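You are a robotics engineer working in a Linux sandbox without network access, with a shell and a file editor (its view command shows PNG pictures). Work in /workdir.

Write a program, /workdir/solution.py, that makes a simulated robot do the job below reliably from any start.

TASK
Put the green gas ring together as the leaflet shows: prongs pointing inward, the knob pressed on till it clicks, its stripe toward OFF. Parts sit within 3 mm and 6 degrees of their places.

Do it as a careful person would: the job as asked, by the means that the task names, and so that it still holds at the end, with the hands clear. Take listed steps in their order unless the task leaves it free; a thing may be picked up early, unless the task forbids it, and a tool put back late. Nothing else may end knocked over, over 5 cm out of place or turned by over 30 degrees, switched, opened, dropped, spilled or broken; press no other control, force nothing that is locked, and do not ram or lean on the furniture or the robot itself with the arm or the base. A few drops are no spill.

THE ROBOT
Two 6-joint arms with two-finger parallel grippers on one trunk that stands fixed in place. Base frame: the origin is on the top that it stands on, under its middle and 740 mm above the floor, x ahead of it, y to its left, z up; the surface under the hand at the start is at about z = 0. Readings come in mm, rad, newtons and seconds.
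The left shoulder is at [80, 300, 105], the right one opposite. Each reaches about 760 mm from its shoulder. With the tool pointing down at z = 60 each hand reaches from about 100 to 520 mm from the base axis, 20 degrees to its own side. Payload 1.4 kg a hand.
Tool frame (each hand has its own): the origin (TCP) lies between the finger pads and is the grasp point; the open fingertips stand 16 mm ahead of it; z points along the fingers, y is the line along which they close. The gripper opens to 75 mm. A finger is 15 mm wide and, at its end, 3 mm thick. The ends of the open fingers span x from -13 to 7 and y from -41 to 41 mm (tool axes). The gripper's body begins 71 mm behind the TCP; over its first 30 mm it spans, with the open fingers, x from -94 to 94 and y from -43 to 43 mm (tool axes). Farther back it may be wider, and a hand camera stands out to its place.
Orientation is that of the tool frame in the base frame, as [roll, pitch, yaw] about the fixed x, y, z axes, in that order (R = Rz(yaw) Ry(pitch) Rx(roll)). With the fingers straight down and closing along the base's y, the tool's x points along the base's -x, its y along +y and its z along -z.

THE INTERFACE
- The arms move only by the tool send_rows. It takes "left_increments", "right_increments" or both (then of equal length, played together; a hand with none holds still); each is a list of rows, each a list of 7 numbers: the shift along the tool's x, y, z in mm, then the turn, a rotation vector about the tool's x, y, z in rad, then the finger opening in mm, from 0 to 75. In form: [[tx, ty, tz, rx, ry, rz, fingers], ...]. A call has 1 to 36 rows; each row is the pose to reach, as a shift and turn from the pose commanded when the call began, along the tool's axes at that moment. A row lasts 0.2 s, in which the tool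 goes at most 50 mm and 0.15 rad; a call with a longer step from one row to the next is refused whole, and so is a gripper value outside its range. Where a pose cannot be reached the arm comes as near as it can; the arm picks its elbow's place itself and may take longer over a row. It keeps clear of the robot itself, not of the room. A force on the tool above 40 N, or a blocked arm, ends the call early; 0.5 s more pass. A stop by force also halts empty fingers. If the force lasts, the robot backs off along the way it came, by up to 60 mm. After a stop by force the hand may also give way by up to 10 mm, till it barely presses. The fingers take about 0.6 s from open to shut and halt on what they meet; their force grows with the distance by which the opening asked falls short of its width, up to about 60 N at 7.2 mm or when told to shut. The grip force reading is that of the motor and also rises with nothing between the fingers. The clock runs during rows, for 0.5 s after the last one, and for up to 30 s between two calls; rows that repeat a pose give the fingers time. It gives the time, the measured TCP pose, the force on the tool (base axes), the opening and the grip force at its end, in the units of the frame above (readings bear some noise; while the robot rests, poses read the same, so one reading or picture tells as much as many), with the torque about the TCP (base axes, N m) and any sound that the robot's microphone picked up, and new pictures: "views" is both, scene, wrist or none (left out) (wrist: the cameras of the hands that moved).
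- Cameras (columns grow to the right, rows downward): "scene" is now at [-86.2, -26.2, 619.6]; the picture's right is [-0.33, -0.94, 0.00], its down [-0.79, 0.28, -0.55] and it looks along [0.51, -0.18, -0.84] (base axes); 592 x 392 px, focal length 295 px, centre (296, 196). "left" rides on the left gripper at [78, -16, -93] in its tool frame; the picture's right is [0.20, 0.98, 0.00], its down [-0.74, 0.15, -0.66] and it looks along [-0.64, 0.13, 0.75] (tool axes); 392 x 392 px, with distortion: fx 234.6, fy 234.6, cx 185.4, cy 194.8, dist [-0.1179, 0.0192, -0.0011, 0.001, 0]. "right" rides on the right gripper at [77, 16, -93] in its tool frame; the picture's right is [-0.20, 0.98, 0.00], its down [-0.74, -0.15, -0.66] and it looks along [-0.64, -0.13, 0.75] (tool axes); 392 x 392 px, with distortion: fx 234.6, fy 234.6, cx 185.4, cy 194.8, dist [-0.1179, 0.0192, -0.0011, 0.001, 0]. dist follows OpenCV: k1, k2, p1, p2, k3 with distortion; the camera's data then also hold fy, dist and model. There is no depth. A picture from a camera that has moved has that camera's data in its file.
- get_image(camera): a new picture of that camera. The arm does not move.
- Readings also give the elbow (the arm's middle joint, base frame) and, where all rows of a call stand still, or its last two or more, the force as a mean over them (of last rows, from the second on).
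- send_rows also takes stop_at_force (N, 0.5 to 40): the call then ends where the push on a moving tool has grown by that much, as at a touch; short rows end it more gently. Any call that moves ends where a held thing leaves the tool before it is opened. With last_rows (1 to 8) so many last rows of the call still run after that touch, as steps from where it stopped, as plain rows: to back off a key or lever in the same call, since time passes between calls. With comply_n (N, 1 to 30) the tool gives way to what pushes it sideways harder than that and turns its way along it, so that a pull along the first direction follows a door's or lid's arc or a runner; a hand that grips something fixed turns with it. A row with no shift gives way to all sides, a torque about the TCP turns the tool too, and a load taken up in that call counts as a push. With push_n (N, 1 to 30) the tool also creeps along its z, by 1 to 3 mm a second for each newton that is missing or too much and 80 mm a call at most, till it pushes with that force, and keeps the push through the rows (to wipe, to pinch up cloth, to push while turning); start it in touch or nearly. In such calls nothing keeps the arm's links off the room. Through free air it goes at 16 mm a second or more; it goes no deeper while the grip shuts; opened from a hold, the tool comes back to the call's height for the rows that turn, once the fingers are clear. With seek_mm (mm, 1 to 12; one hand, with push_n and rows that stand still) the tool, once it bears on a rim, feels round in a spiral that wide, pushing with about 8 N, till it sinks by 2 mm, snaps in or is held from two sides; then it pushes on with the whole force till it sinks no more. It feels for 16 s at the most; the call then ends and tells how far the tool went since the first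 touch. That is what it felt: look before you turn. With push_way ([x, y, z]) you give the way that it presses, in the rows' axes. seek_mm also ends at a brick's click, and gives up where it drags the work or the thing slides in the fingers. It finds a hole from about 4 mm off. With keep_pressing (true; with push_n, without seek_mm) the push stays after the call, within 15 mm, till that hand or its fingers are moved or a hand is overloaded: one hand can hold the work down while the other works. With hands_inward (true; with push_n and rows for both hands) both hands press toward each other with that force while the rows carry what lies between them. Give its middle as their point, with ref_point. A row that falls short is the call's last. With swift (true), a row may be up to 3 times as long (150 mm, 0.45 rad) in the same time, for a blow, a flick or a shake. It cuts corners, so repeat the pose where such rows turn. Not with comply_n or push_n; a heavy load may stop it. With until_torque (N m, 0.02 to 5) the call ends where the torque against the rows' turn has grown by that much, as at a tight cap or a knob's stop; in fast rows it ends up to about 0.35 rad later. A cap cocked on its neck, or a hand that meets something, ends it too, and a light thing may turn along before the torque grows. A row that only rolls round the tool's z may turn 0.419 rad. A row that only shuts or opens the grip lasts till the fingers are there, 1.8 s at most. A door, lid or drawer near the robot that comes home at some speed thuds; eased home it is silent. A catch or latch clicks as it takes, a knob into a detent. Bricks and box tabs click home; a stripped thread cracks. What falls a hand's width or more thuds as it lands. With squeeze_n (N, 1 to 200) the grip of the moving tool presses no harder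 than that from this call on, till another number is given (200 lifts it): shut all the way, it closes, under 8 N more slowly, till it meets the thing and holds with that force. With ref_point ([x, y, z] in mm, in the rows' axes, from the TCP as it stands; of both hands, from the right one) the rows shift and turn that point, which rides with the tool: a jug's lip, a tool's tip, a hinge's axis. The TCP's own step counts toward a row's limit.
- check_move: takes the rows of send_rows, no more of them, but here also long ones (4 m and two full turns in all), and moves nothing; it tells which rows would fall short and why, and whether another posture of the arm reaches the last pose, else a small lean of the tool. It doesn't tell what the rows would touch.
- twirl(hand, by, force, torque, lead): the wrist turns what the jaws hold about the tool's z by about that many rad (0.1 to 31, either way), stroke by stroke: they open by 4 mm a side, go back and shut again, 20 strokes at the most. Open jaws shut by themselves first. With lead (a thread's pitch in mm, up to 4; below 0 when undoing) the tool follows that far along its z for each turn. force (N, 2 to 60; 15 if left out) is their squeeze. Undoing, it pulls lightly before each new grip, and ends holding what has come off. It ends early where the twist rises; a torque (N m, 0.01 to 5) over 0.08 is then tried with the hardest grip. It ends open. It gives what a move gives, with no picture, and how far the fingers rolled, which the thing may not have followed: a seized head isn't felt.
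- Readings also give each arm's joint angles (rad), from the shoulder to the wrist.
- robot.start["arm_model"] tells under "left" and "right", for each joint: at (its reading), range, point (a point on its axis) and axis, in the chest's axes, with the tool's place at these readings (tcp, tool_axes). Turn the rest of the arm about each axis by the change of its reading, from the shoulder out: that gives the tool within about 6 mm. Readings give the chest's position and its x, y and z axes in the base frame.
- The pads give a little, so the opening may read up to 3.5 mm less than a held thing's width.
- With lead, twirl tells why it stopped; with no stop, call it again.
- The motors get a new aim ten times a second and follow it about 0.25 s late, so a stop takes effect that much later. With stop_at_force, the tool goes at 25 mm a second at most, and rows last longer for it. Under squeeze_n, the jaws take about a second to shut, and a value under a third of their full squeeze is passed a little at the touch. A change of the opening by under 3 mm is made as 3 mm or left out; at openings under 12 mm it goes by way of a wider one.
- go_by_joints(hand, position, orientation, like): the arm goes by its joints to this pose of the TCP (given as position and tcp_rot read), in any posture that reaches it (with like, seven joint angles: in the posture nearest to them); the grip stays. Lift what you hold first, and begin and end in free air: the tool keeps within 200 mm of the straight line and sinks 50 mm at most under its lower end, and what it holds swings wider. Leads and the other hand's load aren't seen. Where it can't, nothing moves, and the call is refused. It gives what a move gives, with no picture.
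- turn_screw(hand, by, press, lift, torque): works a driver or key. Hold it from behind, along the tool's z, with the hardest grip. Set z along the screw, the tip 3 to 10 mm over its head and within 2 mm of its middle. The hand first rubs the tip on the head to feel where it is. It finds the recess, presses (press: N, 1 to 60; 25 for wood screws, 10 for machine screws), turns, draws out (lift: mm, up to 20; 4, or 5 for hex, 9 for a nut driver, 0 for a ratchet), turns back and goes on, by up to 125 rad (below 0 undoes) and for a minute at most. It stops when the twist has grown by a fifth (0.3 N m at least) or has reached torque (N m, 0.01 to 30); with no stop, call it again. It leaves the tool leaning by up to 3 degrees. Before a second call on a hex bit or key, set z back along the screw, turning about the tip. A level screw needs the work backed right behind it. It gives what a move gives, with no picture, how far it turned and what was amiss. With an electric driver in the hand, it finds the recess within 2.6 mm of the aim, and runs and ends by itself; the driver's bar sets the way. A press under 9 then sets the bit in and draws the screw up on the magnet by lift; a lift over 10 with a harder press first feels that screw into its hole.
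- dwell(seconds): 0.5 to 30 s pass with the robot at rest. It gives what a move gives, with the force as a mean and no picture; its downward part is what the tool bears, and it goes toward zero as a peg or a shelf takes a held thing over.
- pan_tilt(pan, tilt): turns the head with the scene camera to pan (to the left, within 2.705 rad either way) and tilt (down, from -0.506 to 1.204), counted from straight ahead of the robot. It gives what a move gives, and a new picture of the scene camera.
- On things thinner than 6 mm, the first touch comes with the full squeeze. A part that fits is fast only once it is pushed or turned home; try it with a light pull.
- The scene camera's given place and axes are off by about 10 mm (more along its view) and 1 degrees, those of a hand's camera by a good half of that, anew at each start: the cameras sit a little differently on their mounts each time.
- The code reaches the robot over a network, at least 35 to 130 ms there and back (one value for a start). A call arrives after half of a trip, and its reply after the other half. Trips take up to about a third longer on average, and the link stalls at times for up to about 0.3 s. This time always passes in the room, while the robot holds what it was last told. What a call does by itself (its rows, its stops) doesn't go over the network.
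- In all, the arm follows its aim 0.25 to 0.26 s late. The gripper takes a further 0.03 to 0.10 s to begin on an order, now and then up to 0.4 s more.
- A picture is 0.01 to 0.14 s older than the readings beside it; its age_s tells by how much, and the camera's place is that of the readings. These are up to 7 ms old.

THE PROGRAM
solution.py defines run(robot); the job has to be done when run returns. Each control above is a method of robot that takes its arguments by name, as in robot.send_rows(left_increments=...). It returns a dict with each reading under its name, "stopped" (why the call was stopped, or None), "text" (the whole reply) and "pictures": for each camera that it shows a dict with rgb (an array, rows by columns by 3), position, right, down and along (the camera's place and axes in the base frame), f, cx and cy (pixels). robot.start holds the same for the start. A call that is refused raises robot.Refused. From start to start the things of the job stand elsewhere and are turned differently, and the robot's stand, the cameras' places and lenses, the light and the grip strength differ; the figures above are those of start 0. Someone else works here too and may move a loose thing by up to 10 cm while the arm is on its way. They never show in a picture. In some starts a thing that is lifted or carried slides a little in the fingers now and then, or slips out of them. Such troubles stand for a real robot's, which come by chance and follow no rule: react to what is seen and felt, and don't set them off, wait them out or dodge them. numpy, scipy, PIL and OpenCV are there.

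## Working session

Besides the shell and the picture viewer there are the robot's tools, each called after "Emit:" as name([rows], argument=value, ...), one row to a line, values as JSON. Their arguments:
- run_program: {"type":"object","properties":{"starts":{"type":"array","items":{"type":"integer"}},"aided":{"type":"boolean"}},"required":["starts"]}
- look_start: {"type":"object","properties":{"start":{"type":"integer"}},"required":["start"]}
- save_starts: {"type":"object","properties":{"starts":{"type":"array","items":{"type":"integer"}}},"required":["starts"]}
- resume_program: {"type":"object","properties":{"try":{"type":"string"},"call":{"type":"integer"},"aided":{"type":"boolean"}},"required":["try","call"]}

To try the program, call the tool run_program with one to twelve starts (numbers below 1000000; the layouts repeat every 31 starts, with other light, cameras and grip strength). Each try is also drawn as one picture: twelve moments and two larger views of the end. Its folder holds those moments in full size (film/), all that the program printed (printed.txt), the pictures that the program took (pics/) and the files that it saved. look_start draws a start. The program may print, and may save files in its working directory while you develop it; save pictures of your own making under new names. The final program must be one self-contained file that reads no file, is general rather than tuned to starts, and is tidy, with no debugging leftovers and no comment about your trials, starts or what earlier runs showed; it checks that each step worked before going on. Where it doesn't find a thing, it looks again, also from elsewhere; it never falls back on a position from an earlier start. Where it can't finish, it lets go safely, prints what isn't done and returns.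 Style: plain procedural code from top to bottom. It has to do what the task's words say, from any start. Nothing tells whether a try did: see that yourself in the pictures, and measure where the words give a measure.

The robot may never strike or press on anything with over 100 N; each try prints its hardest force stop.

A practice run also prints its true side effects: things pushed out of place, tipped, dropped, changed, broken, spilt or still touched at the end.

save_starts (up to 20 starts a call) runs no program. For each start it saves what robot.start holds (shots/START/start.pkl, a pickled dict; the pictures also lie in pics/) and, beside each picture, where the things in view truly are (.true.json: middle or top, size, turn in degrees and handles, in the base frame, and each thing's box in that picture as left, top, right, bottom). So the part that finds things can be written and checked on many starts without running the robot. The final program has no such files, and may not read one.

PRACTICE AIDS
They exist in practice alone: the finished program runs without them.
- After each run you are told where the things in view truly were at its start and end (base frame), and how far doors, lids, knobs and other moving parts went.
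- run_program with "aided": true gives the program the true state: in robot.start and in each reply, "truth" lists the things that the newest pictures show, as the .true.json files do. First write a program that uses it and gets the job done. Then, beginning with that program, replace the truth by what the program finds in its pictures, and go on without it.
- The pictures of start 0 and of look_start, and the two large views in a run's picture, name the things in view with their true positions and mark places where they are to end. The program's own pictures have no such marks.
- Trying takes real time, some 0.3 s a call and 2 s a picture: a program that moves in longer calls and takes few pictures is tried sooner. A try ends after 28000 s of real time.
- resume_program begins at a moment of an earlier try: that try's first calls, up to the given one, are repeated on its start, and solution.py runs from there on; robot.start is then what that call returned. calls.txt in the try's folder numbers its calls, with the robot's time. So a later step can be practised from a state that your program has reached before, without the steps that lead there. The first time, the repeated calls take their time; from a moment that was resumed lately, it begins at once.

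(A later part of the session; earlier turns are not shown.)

```bash
cd /workdir; cat src/e_fit.py src/f_belief.py src/g_room.py
```

```text
# ---------------------------------------------------------------------------
# Fitting a shape to a picture
# ---------------------------------------------------------------------------

def project(picture, X):
    """Pixels of points given in the camera's frame."""
    z = np.maximum(X[..., 2], 1.0)
    x, y = X[..., 0] / z, X[..., 1] / z
    if "dist" in picture:
        k1, k2, p1, p2, _ = picture["dist"]
        r2 = np.minimum(x * x + y * y, 2.5)
        k = 1 + k1 * r2 + k2 * r2 * r2
        x, y = x * k + 2 * p1 * x * y + p2 * (r2 + 2 * x * x), y * k + p1 * (r2 + 2 * y * y) + 2 * p2 * x * y
    return np.stack([picture["f"] * x + picture["cx"], picture.get("fy", picture["f"]) * y + picture["cy"]], -1)


def sample(image, uv):
    return cv2.remap(image, uv.astype(np.float32), None, cv2.INTER_LINEAR, borderMode=cv2.BORDER_REPLICATE)


def hidden(X, triangles):
    """Which points lie behind a triangle; both in the camera's frame."""
    a, b, c = triangles.astype(np.float32).transpose(1, 0, 2)
    n = unit(np.cross(b - a, c - a))
    depth = (n * a).sum(1)
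    a, b, c, n, depth = (v[depth < 0] for v in (a, b, c, n, depth))
    X = X.astype(np.float32)
    behind = X @ n.T < depth - 0.25
    for p, q in ((a, b), (b, c), (c, a)):
        behind &= X @ np.cross(p, q).T <= 0
    return behind.any(1)


def in_picture(shot, X):
    """Which points (camera frame) fall on free pixels."""
    height, width = shot["free"].shape
    u, v = np.moveaxis(project(shot, X).round().astype(int), -1, 0)
    inside = (X[..., 2] > 30) & (norm(X[..., :2]) < 1.5 * X[..., 2]) & (u > 2) & (v > 2) & (u < width - 3) & (v < height - 3)
    return inside & shot["free"][v.clip(0, height - 1), u.clip(0, width - 1)]


def visible_edges(shot, shape, T, blockers=(), cropped=True):
    """The edge points of a shape at T (camera frame) that show, with their contrast's sign (0: either)."""
    E = shape["edges"]
    X = apply(T, E[:, :3])
    ray = unit(X) @ T[:3, :3]
    left, right = -(E[:, 6:9] * ray).sum(1), -(E[:, 9:12] * ray).sum(1)
    sharp = (E[:, 6:9] * E[:, 9:12]).sum(1) < 0.85
    outline = (left > 0) != (right > 0)
    crease = (left > 0) & (right > 0) & (sharp | (E[:, 12] != E[:, 13]))
    sign = np.where(outline & (E[:, 12] == E[:, 13]), np.sign(left) * E[:, 12], E[:, 12] - E[:, 13])
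    if shape.get("plain"):
        crease &= sign != 0
    index = np.flatnonzero(outline | crease)
    if cropped:
        index = index[in_picture(shot, X[index])]
    index = index[~hidden(X[index], np.concatenate([apply(T, shape["triangles"]), *blockers]))]
    scale = norm(np.cross(E[index, 3:6], ray[index])) * shot["f"] / norm(X[index])
    return {"index": index, "points": E[index, :3], "along": E[index, 3:6], "sign": np.sign(sign[index]),
            "weight": E[index, 14] * np.minimum(scale, 1.5)}


def widened(mask, pixels):
    return cv2.dilate(mask, cv2.getStructuringElement(cv2.MORPH_ELLIPSE, (2 * pixels + 1,) * 2)) > 0


def covered(shot, shape, T, pixels=3):
    """The pixels on and next to a shape at T (camera frame)."""
    mask = np.zeros(shot["rgb"].shape[:2], np.uint8)
    X = apply(T, shape["triangles"])
    for triangle in project(shot, X[(X[..., 2] > 10).all(1)]).round().astype(np.int32):
        cv2.fillConvexPoly(mask, triangle, 1)
    return widened(mask, pixels)


def lined(shot, shape, T, blockers):
    """The pixels next to a shape's edges."""
    mask = np.zeros(shot["rgb"].shape[:2], np.uint8)
    u, v = project(shot, apply(T, visible_edges(shot, shape, T, blockers)["points"])).round().astype(int).T
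    mask[v, u] = 1
    return widened(mask, 3)


def edge_geometry(shot, edges, T):
    """Pixels of the edge points, the unit vectors to their left, and how the pixels move with a twist of T."""
    X = apply(T, edges["points"])
    uv = project(shot, X)
    by_shift = np.stack([(project(shot, X + 0.01 * T[:3, k]) - uv) / 0.01 for k in range(3)], -1)
    by_turn = np.cross(edges["points"][:, None, :], by_shift)
    along = unit((by_shift @ edges["along"][:, :, None])[..., 0])
    return uv, np.c_[along[:, 1], -along[:, 0]], np.concatenate([by_shift, by_turn], -1)


def brightness(shot, shape, blur):
    key = (shape["mix"], blur)
    if key not in shot:
        grey = shot["rgb"].astype(np.float32) @ np.float32(shape["mix"])
        shot[key] = cv2.GaussianBlur(grey, (0, 0), blur)
    return shot[key]


def match_edges(shot, shape, edges, T, reach):
    """For each edge point: how far to its left the picture's edge lies, how clear that is, and the Jacobian."""
    uv, normal, J = edge_geometry(shot, edges, T)
    steps = np.arange(-reach - 1.25, reach + 1.3, 0.5)
    across = uv[:, None] + steps[:, None] * normal[:, None]
    aside = 0.8 * normal[:, None, ::-1] * [1, -1]
    grey = brightness(shot, shape, 0.6)
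    profile = sum(sample(grey, across + k * aside) for k in (-1, 0, 1)) / 3
    slope = (profile[:, 3:] - profile[:, :-3]) / 1.5
    steps = (steps[3:] + steps[:-3]) / 2
    slope = np.where(edges["sign"][:, None] == 0, np.abs(slope), slope * edges["sign"][:, None])
    before, middle, after = slope[:, :-2], slope[:, 1:-1], slope[:, 2:]
    peak = (middle >= before) & (middle > after) & (middle > 0)
    clear = np.where(peak, middle ** 2 / (middle ** 2 + 16), 0)
    merit = clear * np.abs(middle) ** 0.25 * np.exp(-0.5 * (steps[1:-1] / (0.7 * reach)) ** 2)
    best = np.arange(len(uv)), merit.argmax(1)
    fine = 0.25 * (after[best] - before[best]) / np.maximum(2 * middle[best] - before[best] - after[best], 1e-6)
    return steps[1:-1][best[1]] + np.clip(fine, -0.25, 0.25), clear[best], (normal[:, :, None] * J).sum(1)


def refine(shot, shape, edges, T, guess, prior, reaches):
    """Gauss-Newton on the edges. Gives the pose, the picture's information on it, and the share of edges found."""
    for reach in reaches:
        offset, clear, J = match_edges(shot, shape, edges, T, reach)
        known, step = twist_to(T, guess), np.zeros(6)
        for _ in range(4):
            miss = offset - J @ step
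            agree = clear / (1 + (miss / (0.4 * reach)) ** 2) ** 2
            weighted = J.T * (agree * edges["weight"])
            information = weighted @ J
            step = np.linalg.solve(information + prior, weighted @ offset + prior @ known)
        T = nudge(T, step)
    found = clear * np.exp(-0.5 * (miss / 0.7) ** 2)
    return T, information, found @ edges["weight"] / edges["weight"].sum()


def some_edges(edges, count):
    """That many of the edge points, spread by their weight."""
    total = np.cumsum(edges["weight"])
    index = np.searchsorted(total, (np.arange(count) + 0.5) / count * total[-1])
    return {key: value[index] for key, value in edges.items()}


def agreement(shot, shape, blur, uv, normal, sign):
    """For each row of pixels uv: how well the blurred picture has edges there that run as expected, from -1 to 1."""
    key = (shape["mix"], blur, "slopes")
    if key not in shot:
        grey = brightness(shot, shape, blur)
        slopes = np.dstack([cv2.Sobel(grey, -1, 1, 0), cv2.Sobel(grey, -1, 0, 1)]) / 8
        shot[key] = slopes / (norm(slopes)[..., None] + 3.5 / blur) * shot["free"][..., None]
    met = cv2.remap(shot[key], uv.astype(np.float32), None, cv2.INTER_LINEAR)
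    met = met[..., 0] * normal[:, 0].astype(np.float32) + met[..., 1] * normal[:, 1].astype(np.float32)
    return np.where(sign == 0, met * met, met * np.abs(met) * sign.astype(np.float32)).mean(1)


def likely_twists(shot, shape, edges, T, covariance, count):
    """Tries many poses round T on a blurred picture and gives the best unlike ones."""
    rng, edges = np.random.default_rng(0), some_edges(edges, 240)
    uv, normal, J = edge_geometry(shot, edges, T)
    root = np.linalg.cholesky(covariance)
    _, sizes, modes = np.linalg.svd((normal[:, :, None] * J).sum(1) @ root / np.sqrt(len(uv)), full_matrices=False)
    root = root @ modes.T
    to_pixels = (J @ root).reshape(-1, 6).T

    def score(draws, blur):
        pixels = uv + (draws @ to_pixels).reshape(len(draws), -1, 2)
        return agreement(shot, shape, blur, pixels, normal, edges["sign"]) - 0.002 * (draws ** 2).sum(1)

    draws = rng.normal(size=(int(np.clip(np.prod(1 + 1.5 * sizes), 200, 12000)), 6)) * 1.2 * (sizes > 0.4)
    draws[0] = 0
    for blur, keep, jitter in ((1.8, 60, 1.2), (1.4, 30, 0.7), (1.0, 30, 0.4)):
        draws = draws[np.argsort(-score(draws, blur))[:keep]]
        trials = draws[:, None] + rng.normal(size=(len(draws), 24, 6)) * np.minimum(jitter / sizes, 0.4)
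        trials[:, 0] = draws
        draws = trials[np.arange(len(draws)), score(trials.reshape(-1, 6), blur).reshape(-1, 24).argmax(1)]
    chosen = []
    for draw in draws[np.argsort(-score(draws, 1.0))]:
        if all(norm((draw - taken) * sizes) > 1.2 for taken in chosen):
            chosen.append(draw)
    return [root @ draw for draw in chosen[:count]]


def locate(shot, shape, guess, covariance, blockers=(), tries=5):
    """Finds a shape near a guessed pose (camera frame). None if too little of it would show."""
    shot, edges = dict(shot), visible_edges(shot, shape, guess, blockers)
    if edges["weight"].sum() < 8:
        return None
    prior, best = np.linalg.inv(covariance), None
    for twist in likely_twists(shot, shape, edges, guess, covariance, tries):
        T = nudge(guess, twist)
        for reaches in ((3, 2), (2, 1.5, 1.5)):
            edges = visible_edges(shot, shape, T, blockers)
            if edges["weight"].sum() < 8:
                break
            T, information, share = refine(shot, shape, edges, T, guess, prior, reaches)
        else:
            off = twist_to(guess, T)
            merit = share - 0.003 * off @ prior @ off
            if best is None or merit > best["merit"]:
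                best = {"pose": T, "information": information, "share": share, "merit": merit,
                        "amount": edges["weight"].sum()}
    return best


def grid_round(centre, radius, step):
    line = np.arange(-(radius // step), radius // step + 1) * step
    offsets = np.stack(np.meshgrid(line, line), -1).reshape(-1, 2)
    return level(centre[:2] + offsets[norm(offsets) <= radius], 0)


def scan(shot, shape, centre, radius, yaws, step):
    """Tries a shape all over the table within a radius. Gives (agreement, pose) for the best places, apart from each other."""
    shot, view, size = dict(shot), inv(shot["camera"]), min(np.ptp(shape["triangles"].reshape(-1, 3), axis=0)[:2])
    shape = dict(shape, edges=np.random.default_rng(0).permutation(shape["edges"])[:max(900, len(shape["edges"]) // 3)])
    places = grid_round(centre, radius, step)
    places = places[in_picture(dict(shot, free=np.ones_like(shot["free"])), apply(view, places + 10 * UP))]
    cells = (places[:, :2] // (0.33 * shot["camera"][2, 3])) @ [1, 1000]
    found = []
    for cell in np.unique(cells):
        members = places[cells == cell]
        middle = members.mean(0)
        shifts = ((members - middle) @ view[:3, :3].T).astype(np.float32)
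        blur = max(0.8, round(1.2 * step * shot["f"] / norm(apply(view, middle))) / 2)
        for yaw in yaws:
            T = view @ pose(middle, rz(yaw))
            edges = some_edges(visible_edges(shot, shape, T, cropped=False), 80)
            uv = project(shot, apply(T, edges["points"]).astype(np.float32) + shifts[:, None])
            score = agreement(shot, shape, blur, uv, edge_geometry(shot, edges, T)[1], edges["sign"])
            found += [(score[i], members[i], yaw) for i in np.argsort(-score)[:12]]
    best = []
    for score, place, yaw in sorted(found, key=lambda f: -f[0]):
        if len(best) < 4 and all(norm(place - T[:3, 3]) > 0.45 * size for _, T in best):
            best.append((score, pose(place, rz(yaw))))
    return best


# ---------------------------------------------------------------------------
# What the pictures have taught: one Kalman filter for the joints' offsets, the cameras'
# mounts, and the poses of the stove and of the loose thing that is being looked at
# ---------------------------------------------------------------------------

OFFSETS = {"left": slice(0, 6), "right": slice(12, 18)}
MOUNT = {"left": slice(6, 12), "right": slice(18, 24)}
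SLOT = {"stove": slice(24, 30), "loose": slice(30, 36)}
DRAWN_MOUNT = {hand: pose([77.6, -16 * s, -93.4], rz(-11.71 * DEG * s) @ ry(-41.03 * DEG) @ rz(np.pi / 2))
               for hand, s in SIDE.items()}
PICTURE_NOISE = spread(1.2, 1.0, 1.1, 0.28, 0.28, 0.28)

belief = {}


def begin_belief():
    arm = np.r_[np.array([1.3, 0.5, 0.5, 1.6, 1.6, 3.0]) * DEG, 3.5, 3.5, 7, [0.35 * DEG] * 3]
    belief.update(mean=np.zeros(36), covariance=np.diag(np.r_[arm, arm, np.ones(12)] ** 2))


def on_table(mm, degrees):
    return spread(mm, mm, 0.01, 0.001, 0.001, degrees)


def suppose(slot, T, covariance):
    """Forgets where a thing was and takes it to be about at T."""
    rows, P = SLOT[slot], belief["covariance"]
    belief["mean"][rows], belief[slot] = np.r_[T[:3, 3], 0, 0, 0], T[:3, :3]
    P[rows], P[:, rows] = 0, 0
    P[rows, rows] = covariance


def flat(x, y, yaw=0.0):
    return pose([x, y, 0], rz(yaw))


def place_of(slot, mean=None):
    state = (belief["mean"] if mean is None else mean)[SLOT[slot]]
    return pose(state[:3], rot(state[3:]) @ belief[slot])


def mount(hand, mean=None):
    return nudge(DRAWN_MOUNT[hand], (belief["mean"] if mean is None else mean)[MOUNT[hand]])


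def true_tool(hand, q, mean=None):
    return forward(hand, q + (belief["mean"] if mean is None else mean)[OFFSETS[hand]])


def joints_for(hand, T):
    """The readings at which the tool truly is at T."""
    return inverse(hand, T) - belief["mean"][OFFSETS[hand]]


def camera_of(shot, mean=None):
    return true_tool(shot["hand"], shot["joints"], mean) @ mount(shot["hand"], mean)


def sight(shot, shape, expected, noise, enough):
    """Fits a shape whose pose in the camera's frame is expected(mean), give or take the noise, and learns from it."""
    mean, P = belief["mean"], belief["covariance"]
    guess = expected(mean)
    H = np.array([twist_to(guess, expected(mean + 1e-4 * e)) / 1e-4 for e in np.eye(len(mean))]).T
    C = H @ P @ H.T + noise
    fit = locate(shot, shape, guess, C)
    while fit and fit["share"] < 0.55 and (again := locate(shot, shape, fit["pose"], C / 2, tries=10)):
        if again["share"] < fit["share"] + 0.06:
            break
        fit = again
    if fit is None or fit["merit"] < enough:
        return None
    belief["mean"] = mean + P @ H.T @ np.linalg.solve(C, twist_to(guess, fit["pose"]))
    gain = fit["information"] @ np.linalg.inv(np.eye(6) + C @ fit["information"])
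    P = P - P @ H.T @ gain @ H @ P
    belief["covariance"] = (P + P.T) / 2
    return fit


def sight_fingers(shot):
    return sight(dict(shot, free=above_gripper()), fingers_shape(shot["opening"]),
                 lambda mean: inv(mount(shot["hand"], mean)), spread(0.2, 0.2, 0.2, 0.05, 0.05, 0.05), 0.45)


def sight_standing(shot, slot, shape, enough):
    """Fits a thing that is at rest in the room."""
    def expected(mean):
        return inv(camera_of(shot, mean)) @ place_of(slot, mean)

    A = adjoint(inv(expected(belief["mean"])))
    return sight(shot, shape, expected, A @ PICTURE_NOISE @ A.T, enough)


def above_gripper():
    free = np.ones((392, 392), bool)
    free[292:] = False
    return free


def beside_fingers(shot):
    """The pixels of a hand's picture that the gripper leaves free."""
    return above_gripper() & ~covered(shot, fingers_shape(shot["opening"]), inv(mount(shot["hand"])))


# ---------------------------------------------------------------------------
# What the arms must keep clear of: boxes by name
# ---------------------------------------------------------------------------

MAST = pose([38, 0, 0], ry(-0.38))

obstacles, room = {}, {}


def box(T, low, high):
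    return inv(T @ pose(np.add(low, high) / 2)), np.subtract(high, low) / 2


def bounds(shape):
    corners = shape["triangles"].reshape(-1, 3)
    return corners.min(0), corners.max(0)


def begin_room():
    obstacles.clear()
    room.clear()
    room["kit"] = []
    obstacles["table"] = box(np.eye(4), [-2000, -2000, -100], [2000, 2000, 0])
    obstacles["mast"] = box(MAST, [-100, -45, 60], [15, 45, 700])
    obstacles["mast's foot"] = box(np.eye(4), [-120, -50, 0], [20, 50, 110])
    for hand in SIDE:
        obstacles[hand] = box(flat(*foot(hand)[:2]), [-36, -40, 0], [36, 40, 140])


def leaning_box(T, right, left):
    """A leaflet and its stand, from the pose of its lower edge."""
    return box(T @ pose(R=ry(LEAFLET_LEAN)), [0, right, -50], [130, left, 297])


def fence(frame, back, right, left):
    """Puts up the wall, and keeps the arms high beside the kit, where other things and their leaflets stand."""
    obstacles["wall"] = box(frame, [back + 150, -3000, 0], [back + 900, 3000, 1500])
    for side, edge in (("right side", right), ("left side", left)):
        s = np.sign(edge)
        for layer, start, height in (("low", 45, 55), ("tall", 150, 140)):
            obstacles[side, layer] = box(frame @ pose([0, edge + s * (start + 500), 0]), [-900, -500, 0], [900, 500, height])
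        sheet = leaning_box(frame @ pose([50, s * (max(abs(edge) + 30, 430) + 230), 0]), -230, 230)
        obstacles.pop((side, "leaflet"), None)
        if gaps(np.array([foot(hand) for hand in SIDE]), 150, [sheet])[0] > 0:
            obstacles[side, "leaflet"] = sheet


@cache
def gripper_balls(hand, opening=None):
    """The gripper's body, the camera on its stalk and any fingers but for their tips, as rows of x, y, z and radius."""
    balls = [(x, y, z, 2) for x in np.linspace(-92, 10, 5) for y in np.linspace(-43, 43, 5) for z in (-73, -101)]
    balls += [(85, -18 * SIDE[hand], -103, 22), (45, -12 * SIDE[hand], -130, 20), (-CRANK, 0, -125, 45)]
    for z, front, back, outer, _ in FINGER[:3] if opening is not None else []:
        for s in (-1, 1):
            balls += [(front, s * (opening / 2 + outer), z, 0), ((front + back) / 2, s * (opening + outer) / 2, z, 2),
                      (back, s * (opening / 2 + 3), z, 2)]
    return np.array(balls)


def tip_balls(opening):
    return np.array([(0, s * (opening / 2 + 1), 12, 5) for s in (-1, 1)])


def shape_balls(shape, T):
    points = apply(T, shape["edges"][::max(1, len(shape["edges"]) // 60), :3])
    return np.c_[points, np.zeros(len(points))]


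def gaps(points, radii, boxes):
    """How far the nearest of these balls is from each box."""
    frames, halves = np.array([b[0] for b in boxes]), np.array([b[1] for b in boxes])
    outside = np.abs(points @ frames[:, :3, :3].transpose(0, 2, 1) + frames[:, None, :3, 3]) - halves[:, None]
    return (norm(np.maximum(outside, 0)) + np.minimum(outside.max(2), 0) - radii).min(1)


def arm_gaps(hand, q, balls, boxes):
    """The gaps of the forearm, the wrist and of balls that ride with the tool, at these readings."""
    (_, elbow, wrist, roller), T = links(hand, q + belief["mean"][OFFSETS[hand]])
    points = np.vstack([apply(T, balls[:, :3]), np.linspace(elbow, wrist, 5), roller])
    return gaps(points, np.r_[balls[:, 3], [45] * 6], boxes)


def fold_gap(hand, q, opening):
    """How far the gripper is from where the robot would stop it for its upper arm, the pedestals and the mast."""
    (shoulder, elbow, _, _), T = links(hand, q)
    balls = np.array([(82, -19 * SIDE[hand], -119, 39), (-43, 0, -156, 54), (-26, 0, -80, 66)]
                     + [(x, s * (opening / 2 + y), z, r) for s in (-1, 1)
                        for x, y, z, r in ((1, 16, -60, 36), (-43, -10, -63, 62), (-1, 1, -6, 35))])
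    points, along = apply(T, balls[:, :3]), unit(elbow - shoulder)
    nearest = shoulder + np.clip((points - shoulder) @ along, 0, UPPER_ARM)[:, None] * along
    return min((norm(points - nearest) - balls[:, 3]).min() - 22, gaps(points, balls[:, 3], BODY).min())


BODY = [box(flat(*foot(hand)[:2]), [-x, -y, 0], [x, y, z]) for x, y, z in ((14, 80, 54), (17, 17, 135)) for hand in SIDE]
BODY += [box(np.eye(4), [-20, -20, 0], [20, 20, 63]), box(MAST, [0, -4, 0], [0, 4, 700])]
```

```bash
cd /workdir; cat src/h_move.py src/j_plan.py
```

```text
# ---------------------------------------------------------------------------
# Moving
# ---------------------------------------------------------------------------

OUTWARD, BACKWARD = -1.15, -2.2

now = {}


class Setback(Exception):
    """A step did not go as it should."""


class Lost(Setback):
    """A thing is not where it was."""

    def __init__(self, name):
        super().__init__(f"lost sight of the {name}")
        self.name = name


class Hopeless(Exception):
    """The job cannot be finished."""


def call(control, **arguments):
    """Uses one of the robot's controls and keeps its reply as the newest reading."""
    try:
        now["reading"] = getattr(now["robot"], control)(**arguments)
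    except now["robot"].Refused as refusal:
        raise Setback(f"{control} was refused: {refusal}") from None
    now["snaps"] += "snap" in str(now["reading"].get("heard"))
    return now["reading"]


def reading(hand, name):
    return now["reading"][f"{hand}_{name}"]


def measured(hand):
    return pose(reading(hand, "position"), Rotation.from_euler("xyz", reading(hand, "tcp_rot")).as_matrix())


def joints(hand):
    return inverse(hand, measured(hand))


def tool(hand):
    return true_tool(hand, joints(hand))


def aim_for(hand, T):
    """The reading at which the tool truly is at T."""
    return forward(hand, joints_for(hand, T))


def take_aim(hand):
    """Makes the commanded pose a known one: that where the tool is."""
    now["aim"][hand] = measured(hand)
    with suppress(Setback):
        call("go_by_joints", hand=hand, position=list(map(float, reading(hand, "position"))),
             orientation=list(map(float, reading(hand, "tcp_rot"))))


def rows_to(hand, aims):
    rows, last = [], np.zeros(3)
    for T in aims:
        twist = twist_to(now["aim"][hand], T)
        last = min(twist[3:], twist[3:] - 2 * np.pi * unit(twist[3:]), key=lambda turn: norm(turn - last))
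        rows.append([*map(float, twist[:3]), *map(float, last), now["opening"][hand]])
    return {f"{hand}_increments": rows}


def in_reach(hand, aims):
    """Asks the robot whether it can go through these poses without meeting itself."""
    some = [aims[int(i)] for i in np.linspace(0, len(aims) - 1, min(len(aims), 36)).round()]
    try:
        now["why"] = now["robot"].check_move(**rows_to(hand, some))["text"]
        return "every row is in reach" in now["why"]
    except now["robot"].Refused as e:
        now["why"] = str(e)
        return False


def move(hand, aims):
    """Plays poses as rows."""
    while aims:
        count = next((i for i, T in enumerate(aims[:36]) if norm(twist_to(now["aim"][hand], T)[3:]) > 2), 36)
        part, aims = aims[:count], aims[count:]
        reply = call("send_rows", **rows_to(hand, part))
        now["aim"][hand] = part[-1]
        if reply["stopped"] or "out of reach" in reply["text"]:
            take_aim(hand)
            if reply["stopped"]:
                raise Setback(f"the {hand} arm was stopped: {reply['stopped']}")
            return


def line(A, B, mm=12.0):
    twist = twist_to(A, B)
    count = int(max(norm(twist[:3]) / mm, norm(twist[3:]) / 0.08)) + 1
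    return [nudge(A, twist * (i + 1) / count) for i in range(count)]


def set_fingers(hand, opening):
    now["opening"][hand] = float(opening)
    move(hand, [now["aim"][hand]] * 4)


def joint_steps(hand, postures, mm=30.0):
    """Postures along straight lines in joint space, near enough together to be rows."""
    steps = [postures[0]]
    for a, b in zip(postures, postures[1:]):
        tools = [forward(hand, q) for q in np.linspace(a, b, 7)]
        twists = np.array([twist_to(A, B) for A, B in zip(tools, tools[1:])])
        count = int(6 * max(norm(twists[:, :3]).max() / mm, norm(twists[:, 3:]).max() / 0.125)) + 1
        steps += list(np.linspace(a, b, count + 1)[1:])
    return steps


def raised(hand, q, mm):
    """The tool that much higher: straight up, or swung up from the shoulder where the wrist cannot follow."""
    T = forward(hand, q)
    higher = inverse(hand, pose(mm * UP) @ T)
    return higher if leeway(higher) > 0.03 else q - np.array([0, mm / max(norm((T[:3, 3] - foot(hand))[:2]), 200), 0, 0, 0, 0])


def high_posture(turn, roll=0.0):
    return np.array([turn, -0.1, 1.6, 1.3, np.pi / 2, roll])


def folded_posture(turn, roll=0.0):
    return np.array([turn, -0.6, 1.97, 1.5, np.pi / 2, roll])


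def upright_posture(turn):
    return np.array([turn, 0.0, 1.0, 1.5, np.pi / 2, 0.0])


def travel_boxes():
    """The obstacles and the layer in which loose things lie."""
    return [*obstacles.values(), box(np.eye(4), [-2000, -2000, -100], [2000, 2000, 45])]


def span(hand):
    return max(reading(hand, "gripper_width"), now["opening"][hand])


def carried_balls(hand):
    """The gripper and its load, which may have slid down unseen."""
    balls = [gripper_balls(hand, span(hand)), tip_balls(span(hand))]
    if hand in now["held"]:
        balls += [shape_balls(now["held"][hand]["shape"], now["held"][hand]["pose"] @ pose(-slid * UP)) for slid in (0, 12)]
    return np.vstack(balls)


def ways(hand, goal):
    """Ways to a posture that keep 20 mm from everything, or gain that gap as they leave their ends; short ones first."""
    start, balls, boxes = inverse(hand, now["aim"][hand]), carried_balls(hand), travel_boxes()

    def detours(q):
        up = raised(hand, q, 40)
        return [[], [up], [raised(hand, q, 90)], [up, high_posture(q[0], q[5])], [up, high_posture(0.6 * q[0], q[5])],
                [raised(hand, q, 60), high_posture(q[0])], [up, folded_posture(q[0])], [folded_posture(q[0])],
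                [up, raised(hand, q, 90) * [0.7, 1, 1, 1, 1, 1]]]

    candidates = [[start, *out, *back[::-1], goal] for out in detours(start) for back in detours(goal)]
    for postures in sorted(candidates, key=lambda c: (np.abs(np.diff(c, axis=0)) @ [1, 1, 1, 0.5, 0.5, 0.3]).sum()):
        if any(leeway(q) < 0.01 for q in postures[1:]):
            continue
        steps = joint_steps(hand, postures)
        aims = [forward(hand, q) for q in steps]
        gone = np.r_[0, np.cumsum(norm(np.diff([T[:3, 3] for T in aims], axis=0)))][:, None]
        found = np.array([np.r_[arm_gaps(hand, q, balls, boxes), fold_gap(hand, q, span(hand)) + 20] for q in steps])
        if (found + 2 > np.minimum(20, np.minimum(found[0] + 0.15 * gone, found[-1] + 0.15 * (gone[-1] - gone)))).all():
            yield aims[1:]


def can_stand(hand, *poses):
    """Asks the robot whether the tool could come down through these poses."""
    aims = [aim_for(hand, T) for T in poses]
    return any(in_reach(hand, way + aims) for way in islice(ways(hand, raised(hand, joints_for(hand, poses[0]), 25)), 2))


def travel(hand, goal, then=()):
    """Goes to a posture, if there is a way and the poses that are to follow are in reach too."""
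    for aims in islice(ways(hand, goal), 3):
        if in_reach(hand, aims) and (not then or in_reach(hand, aims[::3] + aims[-1:] + list(then))):
            move(hand, line(now["aim"][hand], aims[0], 15)[:-1] + aims + aims[-1:])
            return True
    return False


def rest(hand, goal):
    return np.abs(inverse(hand, now["aim"][hand]) - goal).max() < 0.03 or travel(hand, goal)


def park(hand):
    """Takes the arm out of the other one's way: high up and outward where there is room for that, else folded."""
    upright = [upright_posture(turn) for turn in (OUTWARD, BACKWARD)]
    roomy = [q for q in upright if arm_gaps(hand, q, carried_balls(hand), travel_boxes()).min() > 40]
    return any(rest(hand, q) for q in [*roomy[:1], folded_posture(OUTWARD)])


def lift(hand):
    q = inverse(hand, now["aim"][hand])
    aims = [forward(hand, p) for p in joint_steps(hand, [q, raised(hand, q, 15), raised(hand, q, 35)], 5)[1:]]
    if in_reach(hand, aims):
        move(hand, aims)


def snap(hand):
    shot = dict(now["robot"].get_image(camera=hand)["pictures"][hand], hand=hand, joints=joints(hand),
                opening=reading(hand, "gripper_width"))
    return dict(shot, free=beside_fingers(shot))


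def without_load(shot):
    """The same picture with the pixels of the held part left out."""
    held = now["held"].get(shot["hand"])
    if held is None:
        return shot
    return dict(shot, free=shot["free"] & ~covered(shot, held["shape"], inv(mount(shot["hand"])) @ held["pose"]))


def viewpoints(hand, point, distance, seed=0, along=np.zeros(3)):
    """Postures from which the hand's camera has a point in its clear upper half, good ones first; best along the given line."""
    rng, ray = np.random.default_rng(seed), unit(np.array([0, -0.33, 1]))
    balls, boxes, rated = carried_balls(hand), travel_boxes(), []
    for _ in range(400):
        lean, far = rng.uniform(-0.5, 0.5), distance * rng.uniform(0.9, 1.6)
        R = rot([*rng.normal(0, 0.15, 2), 0]) @ rz(rng.uniform(-np.pi, np.pi)) @ ry(lean) @ DOWN
        q = joints_for(hand, pose(point - R @ apply(mount(hand), far * ray), R))
        sightline = R @ mount(hand)[:3, :3] @ ray
        glare = max(0.5 - np.arccos(-UP @ sightline), 0)
        if leeway(q) > 0.06 and arm_gaps(hand, q, balls, boxes)[:-1].min() > 25 and fold_gap(hand, q, span(hand)) > 10:
            rated.append((far / distance + 0.5 * max(-lean, 0) + glare - 1.5 * min(abs(along @ sightline), 0.7), q))
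    return [q for _, q in sorted(rated, key=lambda r: r[0])]


# ---------------------------------------------------------------------------
# The kit, and the choice of hand, grip and halfway stops
# ---------------------------------------------------------------------------

PRONG_THICKNESS, LEG_WIDTH = 6, 21.6
TILTS = (0, 8, 16, 23, 29, 34, 39, -10, -19, -27, -34)


def grips(tips, clear, width, opening, turns=(0,), tilts=TILTS, x=0, cost=0, frame=np.eye(4)):
    """Tool poses in a part's frame: the fingertips that high, the tool tilted about the line along which they close.

    clear is the rise that frees the open fingers.
    """
    return [dict(pose=frame @ pose([x, 0, tips + 6 * np.cos(tilt) + 7 * abs(np.sin(tilt))], rz(turn) @ ry(-tilt) @ DOWN)
                 @ pose([0, 0, -10]), clear=clear, width=width, opening=opening, cost=cost + 3 * tilt ** 2)
            for turn in np.multiply(turns, DEG) for tilt in np.multiply(tilts, DEG)]


def kind(shape, grips, entry, seats, round=True):
    """entry is how deep the part goes into its seat."""
    return dict(shape=shape, grips=grips, entry=entry, seats=seats, round=round)


KINDS = {
    "dish": kind(dish_shape(), grips(0, 24, 3, 26, (0, 180), frame=pose([0, 60.6, 6], rx(-14 * DEG))), 17, [pose([0, 0, 56.8])]),
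    "head": kind(head_shape(), grips(5, 33, 54, 74) + grips(5, 33, 54, 64, cost=1), 12.5, [pose([0, 0, 61.5])]),
    "ring": kind(ring_shape(), grips(3, 22, 54, 74) + grips(3, 22, 54, 64, cost=1), 6, [pose([0, 0, 86.5])]),
    "cap": kind(cap_shape(), grips(3, 24, 57, 75) + grips(3, 24, 57, 66, cost=1), 6.7, [pose([0, 0, 93.7])]),
    "prong": kind(prong_shape(), grips(30, 46, PRONG_THICKNESS, 30, (0, 180), x=1)
                  + grips(46, 30, PRONG_THICKNESS, 30, (0, 180), TILTS + (46, 53), x=1, cost=1.5)
                  + grips(50, 30, 62, 75, (90, -90), x=20.1, cost=13.5), 15,
                  [T @ pose([0, 0, 56.5], rz(np.pi)) for T in SOCKETS], False),
    "knob": kind(knob_shape(), grips(12.5, 30, 10.4, 32, (0, 180)) + grips(14.5, 30, 10.4, 32, (0, 180), (45, 49))
                 + grips(2, 30, 33.6, 52, range(0, 360, 20), TILTS + (44,), cost=2.5), 10,
                 [pose([SPINDLE_X, 0, 59.5])], False),
}

# A prong may lie anyhow: it is then taken by its faces from any side, or across its leg. On the table it rests
# on its foot, on its foot and the tip of its arm, on its back, or on either face.
ODD_GRIPS = [grip for z, angle in product((29, 42, 55), range(0, 360, 10))
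             for grip in grips(-6, 45, PRONG_THICKNESS, 20, (0, 180), [0], cost=2 + abs(z - 42) / 8, frame=pose([1, 0, z], ry(angle * DEG)))]
ODD_GRIPS += [grip for z, face in product((29, 42), (-90, 90))
              for grip in grips(-2.4, 25, LEG_WIDTH, 38, (-90, 90), (-37, -30, -18, 0, 18, 30, 37), cost=4 + (42 - z) / 8,
                                frame=pose([0, 0, z], rx(face * DEG)))]
PRONG_RESTS = [np.eye(3), ry(57.7 * DEG), ry(-np.pi / 2), rx(np.pi / 2), rx(-np.pi / 2)]

BASES = {"stove": stove_shape(), "rack": rack_shape(), "leaflet": leaflet_shape()}

PRONGS = [f"prong {k}" for k in range(4)]
ORDER = ["dish", "head", "ring", "cap", *PRONGS, "knob"]

things = {}


def note(name, T, on=None):
    """Records where a thing is: T is in the frame of the stove or rack that it is on, else in the base frame."""
    things[name] = dict(pose=T, on=on)
    obstacles.pop((name, "perhaps"), None)
    now["last place"][name] = where(name)[:3, 3] * [1, 1, 0]
    for each in [name] + [n for n in things if things[n]["on"] == name]:
        low, high = bounds(shape_of(each))
        pad = [0, 5, 0] if each.startswith("prong") else 0
        obstacles[each] = box(where(each), low - pad, high + pad)


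def forget(name):
    now["amiss"].discard(name)
    things.pop(name, None)
    obstacles.pop(name, None)


def kind_of(name):
    return KINDS[name.split()[0]]


def shape_of(name):
    return BASES[name] if name in BASES else kind_of(name)["shape"]


def radius_of(name):
    return bounds(shape_of(name))[1][1]


def in_room(site):
    return where(site["on"]) @ site["pose"] if site["on"] else site["pose"]


def where(name):
    return in_room(things[name])


def on_stove(name):
    return name in things and things[name]["on"] == "stove"


def seated(name):
    return on_stove(name) and name not in now["amiss"]


def loaded(base, but=None, weight=1.0):
    """The shape of the stove or rack with all that is on it; the edges of that load count with the given weight."""
    shape = joined([BASES[base]] + [moved(shape_of(n), t["pose"]) for n, t in things.items() if t["on"] == base and n != but],
                   mix=BASES[base]["mix"])
    shape["edges"][len(BASES[base]["edges"]):, 14] *= weight
    return shape


def rise_at(name, site, grip):
    return max(grip["clear"], kind_of(name)["entry"] + 10 if site["on"] else 0) * UP


def relief(name, T):
    """A function that gives the height of points near T over all else that stands there, which counts as 2 mm wider."""
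    corner, heights = T[:2, 3] - 200, np.zeros((400, 400), np.float32)
    near = [n for n in things if n not in (name, "leaflet") and n in obstacles and gaps(T[None, :3, 3], 0, [obstacles[n]])[0] < 150]
    triangles = [triangle for n in near for triangle in apply(where(n), shape_of(n)["triangles"])]
    for triangle in sorted(triangles, key=lambda triangle: triangle[:, 2].max()):
        cv2.fillConvexPoly(heights, (triangle[:, :2] - corner)[:, ::-1].round().astype(np.int32), triangle[:, 2].max())
    heights = maximum_filter(heights, 5)
    return lambda points: points[:, 2] - map_coordinates(heights, (points[:, :2] - corner).T, order=0)


def fingers_fit(height_over, hold, grip):
    """Whether the fingers can come down and shut. Across a leg that lies flat they reach down to what is under it."""
    points = np.vstack([fingers_shape(opening)["edges"][:, :3] for opening in (grip["opening"], grip["width"])])
    return height_over(apply(hold, points)).min() > (-1 if grip["width"] == LEG_WIDTH else 2.5)


def stances(hand, name, site, grips, caution):
    """For each grip, the (cost, turn of the part) pairs with which the hand can take or leave a part at a site."""
    T, boxes = in_room(site), [b for n, b in obstacles.items() if n != name]
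    beside = [b for n, b in obstacles.items() if n not in (name, "table", site["on"])
              and not (site["on"] and n in things and things[n]["on"] == site["on"])]
    turns = np.arange(0, 360, 12) * DEG if kind_of(name)["round"] else [0.0]
    if name == "dish" and site["on"]:
        turns = [turn for turn in turns if abs(wrap(4 * turn)) < 100 * DEG]
    height_over = relief(name, T) if name.startswith("prong") and not site["on"] else None
    result, least = [], 0.005 + 0.007 * caution
    for grip in grips:
        result.append([])
        for turn in turns:
            hold = T @ pose(R=rz(turn)) @ grip["pose"]
            if (hold[2, 2] > -0.4 or leeway(q := joints_for(hand, hold)) < least
                    or leeway(above := joints_for(hand, pose(rise_at(name, site, grip)) @ hold)) < least):
                continue
            fold = min(fold_gap(hand, q, grip["opening"]), fold_gap(hand, above, grip["opening"])) + 9 - 6 * caution
            if height_over:
                gap = fingers_fit(height_over, hold, grip) and arm_gaps(hand, q, gripper_balls(hand), boxes).min()
            else:
                tips = tip_balls(grip["opening"])
                gap = min(arm_gaps(hand, q, gripper_balls(hand, grip["opening"]), boxes).min(),
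                          gaps(apply(hold, tips[:, :3]), tips[:, 3], beside).min())
            if gap > 1 + 3 * caution and fold > 1:
                strain = 0.04 / min(leeway(q), leeway(above))
                result[-1].append((1.5 * strain + strain ** 3 + 8 / gap + 20 / fold + 0.05 * q[5] ** 2, turn))
        result[-1].sort()
    return result


def grip_cost(hand, grip):
    """A grip that has failed costs more, and so, a little, do all others of that hand."""
    return 5 + grip["cost"] + sum(2 if g is grip else 0.3 for h, g in now["failed grips"] if h == hand)


def all_stances(name, site, grips):
    """For each hand and grip, the stances for taking a part at a site and those for leaving it there."""
    leaves = [found for hand in SIDE for found in stances(hand, name, site, grips, now["caution"])]
    on_edge = abs(in_room(site)[2, 1]) < 0.6
    return [[] if on_edge and grip["width"] == LEG_WIDTH else found for grip, found in zip(grips * 2, leaves)], leaves


def legs(grips, source, target):
    """The ways to carry a part between two sites, which are given by their stances; cheap ones first."""
    found = [dict(cost=cost + leaves[0][0] + grip_cost(hand, grip), hand=hand, grip=grip, turn=turn, last_turn=leaves[0][1])
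             for (hand, grip), takes, leaves in zip(product(SIDE, grips), source[0], target[1])
             if leaves for cost, turn in takes]
    return sorted(found, key=lambda leg: leg["cost"])


def leg_costs(grips, options):
    """What the cheapest leg costs from each site to each other one."""
    takes, leaves = (np.array([[found[0][0] if found else np.inf for found in option[k]] for option in options]) for k in (0, 1))
    return (takes[:, None] + leaves + [grip_cost(hand, grip) for hand, grip in product(SIDE, grips)]).min(2)


def bare_sites(name, middle):
    """Places among the kit, near a point, where a part can be set down, to be taken again with another hand or grip."""
    boxes = [b for n, b in obstacles.items() if n not in (name, "table")] + BODY
    bare = cv2.convexHull(np.vstack(room["kit"])[:, :2].astype(np.float32))
    radius, chosen = np.ptp(bounds(shape_of(name)), axis=0).max() / 2, []
    for p in sorted(grid_round(middle, 450, 30) + 10 * UP, key=lambda p: norm(p - middle)):
        if (all(norm(p - c) > 80 for c in chosen) and gaps(p[None], radius + 30, boxes).min() > 0
                and cv2.pointPolygonTest(bare, tuple(p[:2]), True) > radius):
            chosen.append(p)
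    rests = PRONG_RESTS if name.startswith("prong") else [np.eye(3)]
    yaws = [0] if kind_of(name)["round"] else np.arange(0, 360, 45) * DEG
    sites = []
    for R in rests:
        low, high = bounds(moved(shape_of(name), pose(R=R)))
        rest = pose(-np.r_[(low + high)[:2] / 2, low[2]], R)
        sites += [dict(pose=flat(p[0], p[1], yaw) @ rest, on=None) for p in chosen[:4 if len(rests) > 1 else 8] for yaw in yaws]
    return sites


def plan_part(name):
    """The part, the next site on its way to its seat, and the legs that lead there. A fallen prong may be stood anywhere."""
    seat = min(kind_of(name)["seats"], key=lambda T: norm((where("stove") @ T - where(name))[:3, 3]))
    goals, grips = [dict(pose=seat, on="stove")], kind_of(name)["grips"]
    if name in PRONGS and not things[name]["on"]:
        goals, grips = free_sites(), grips + ODD_GRIPS
    sites = [things[name], *goals]
    options = [all_stances(name, site, grips) for site in sites]
    if leg_costs(grips, options)[0, 1:].min() > 14 and not (name in PRONGS and things[name]["on"]):
        sites += bare_sites(name, (where(name) + where("stove") @ seat)[:3, 3] / 2)
        options += [all_stances(name, site, grips) for site in sites[len(options):]]
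    costs, before = dijkstra(leg_costs(grips, options), indices=0, return_predecessors=True)
    end = 1 + costs[1:1 + len(goals)].argmin()
    if np.isinf(costs[end]):
        now["caution"] /= 2
        raise Setback(f"the {name} is out of reach") if things[name]["on"] else Lost(name)
    while before[end] > 0:
        end = before[end]
    return name, sites[end], legs(grips, options[0], options[end])


def free_sites():
    """The sockets of the stove and the slots of the rack that no prong stands in."""
    sites = [dict(pose=T, on="stove") for T in KINDS["prong"]["seats"]] + [dict(pose=T, on="rack") for T in SLOTS]
    return [site for site in sites if site["on"] in things
            and all(norm((in_room(site) - where(name))[:3, 3]) > 20 for name in PRONGS if name in obstacles)]


def plan_prong():
    """The same for the prongs, which may stop at any free slot or socket; the socket that is hardest to serve comes first."""
    free, grips = free_sites(), KINDS["prong"]["grips"]
    options = [all_stances(name, things[name], grips) for name in PRONGS] + [all_stances("prong", site, grips) for site in free]
    waiting = [i for i, name in enumerate(PRONGS) if not seated(name)]
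    steps = leg_costs(grips, options)
    steps[:, [i for i, name in enumerate(PRONGS) if seated(name)]] -= 3
    costs, before, _ = dijkstra(steps, indices=waiting, return_predecessors=True, min_only=True)
    ends = [i for i, site in enumerate(free, len(PRONGS)) if site["on"] == "stove" and costs[i] < np.inf]
    if not ends:
        now["caution"] /= 2
        raise Setback("the prongs are out of reach")
    end = max(ends, key=lambda i: costs[i])
    while before[end] >= len(PRONGS):
        end = before[end]
    return PRONGS[before[end]], free[end - len(PRONGS)], legs(grips, options[before[end]], options[end])
```

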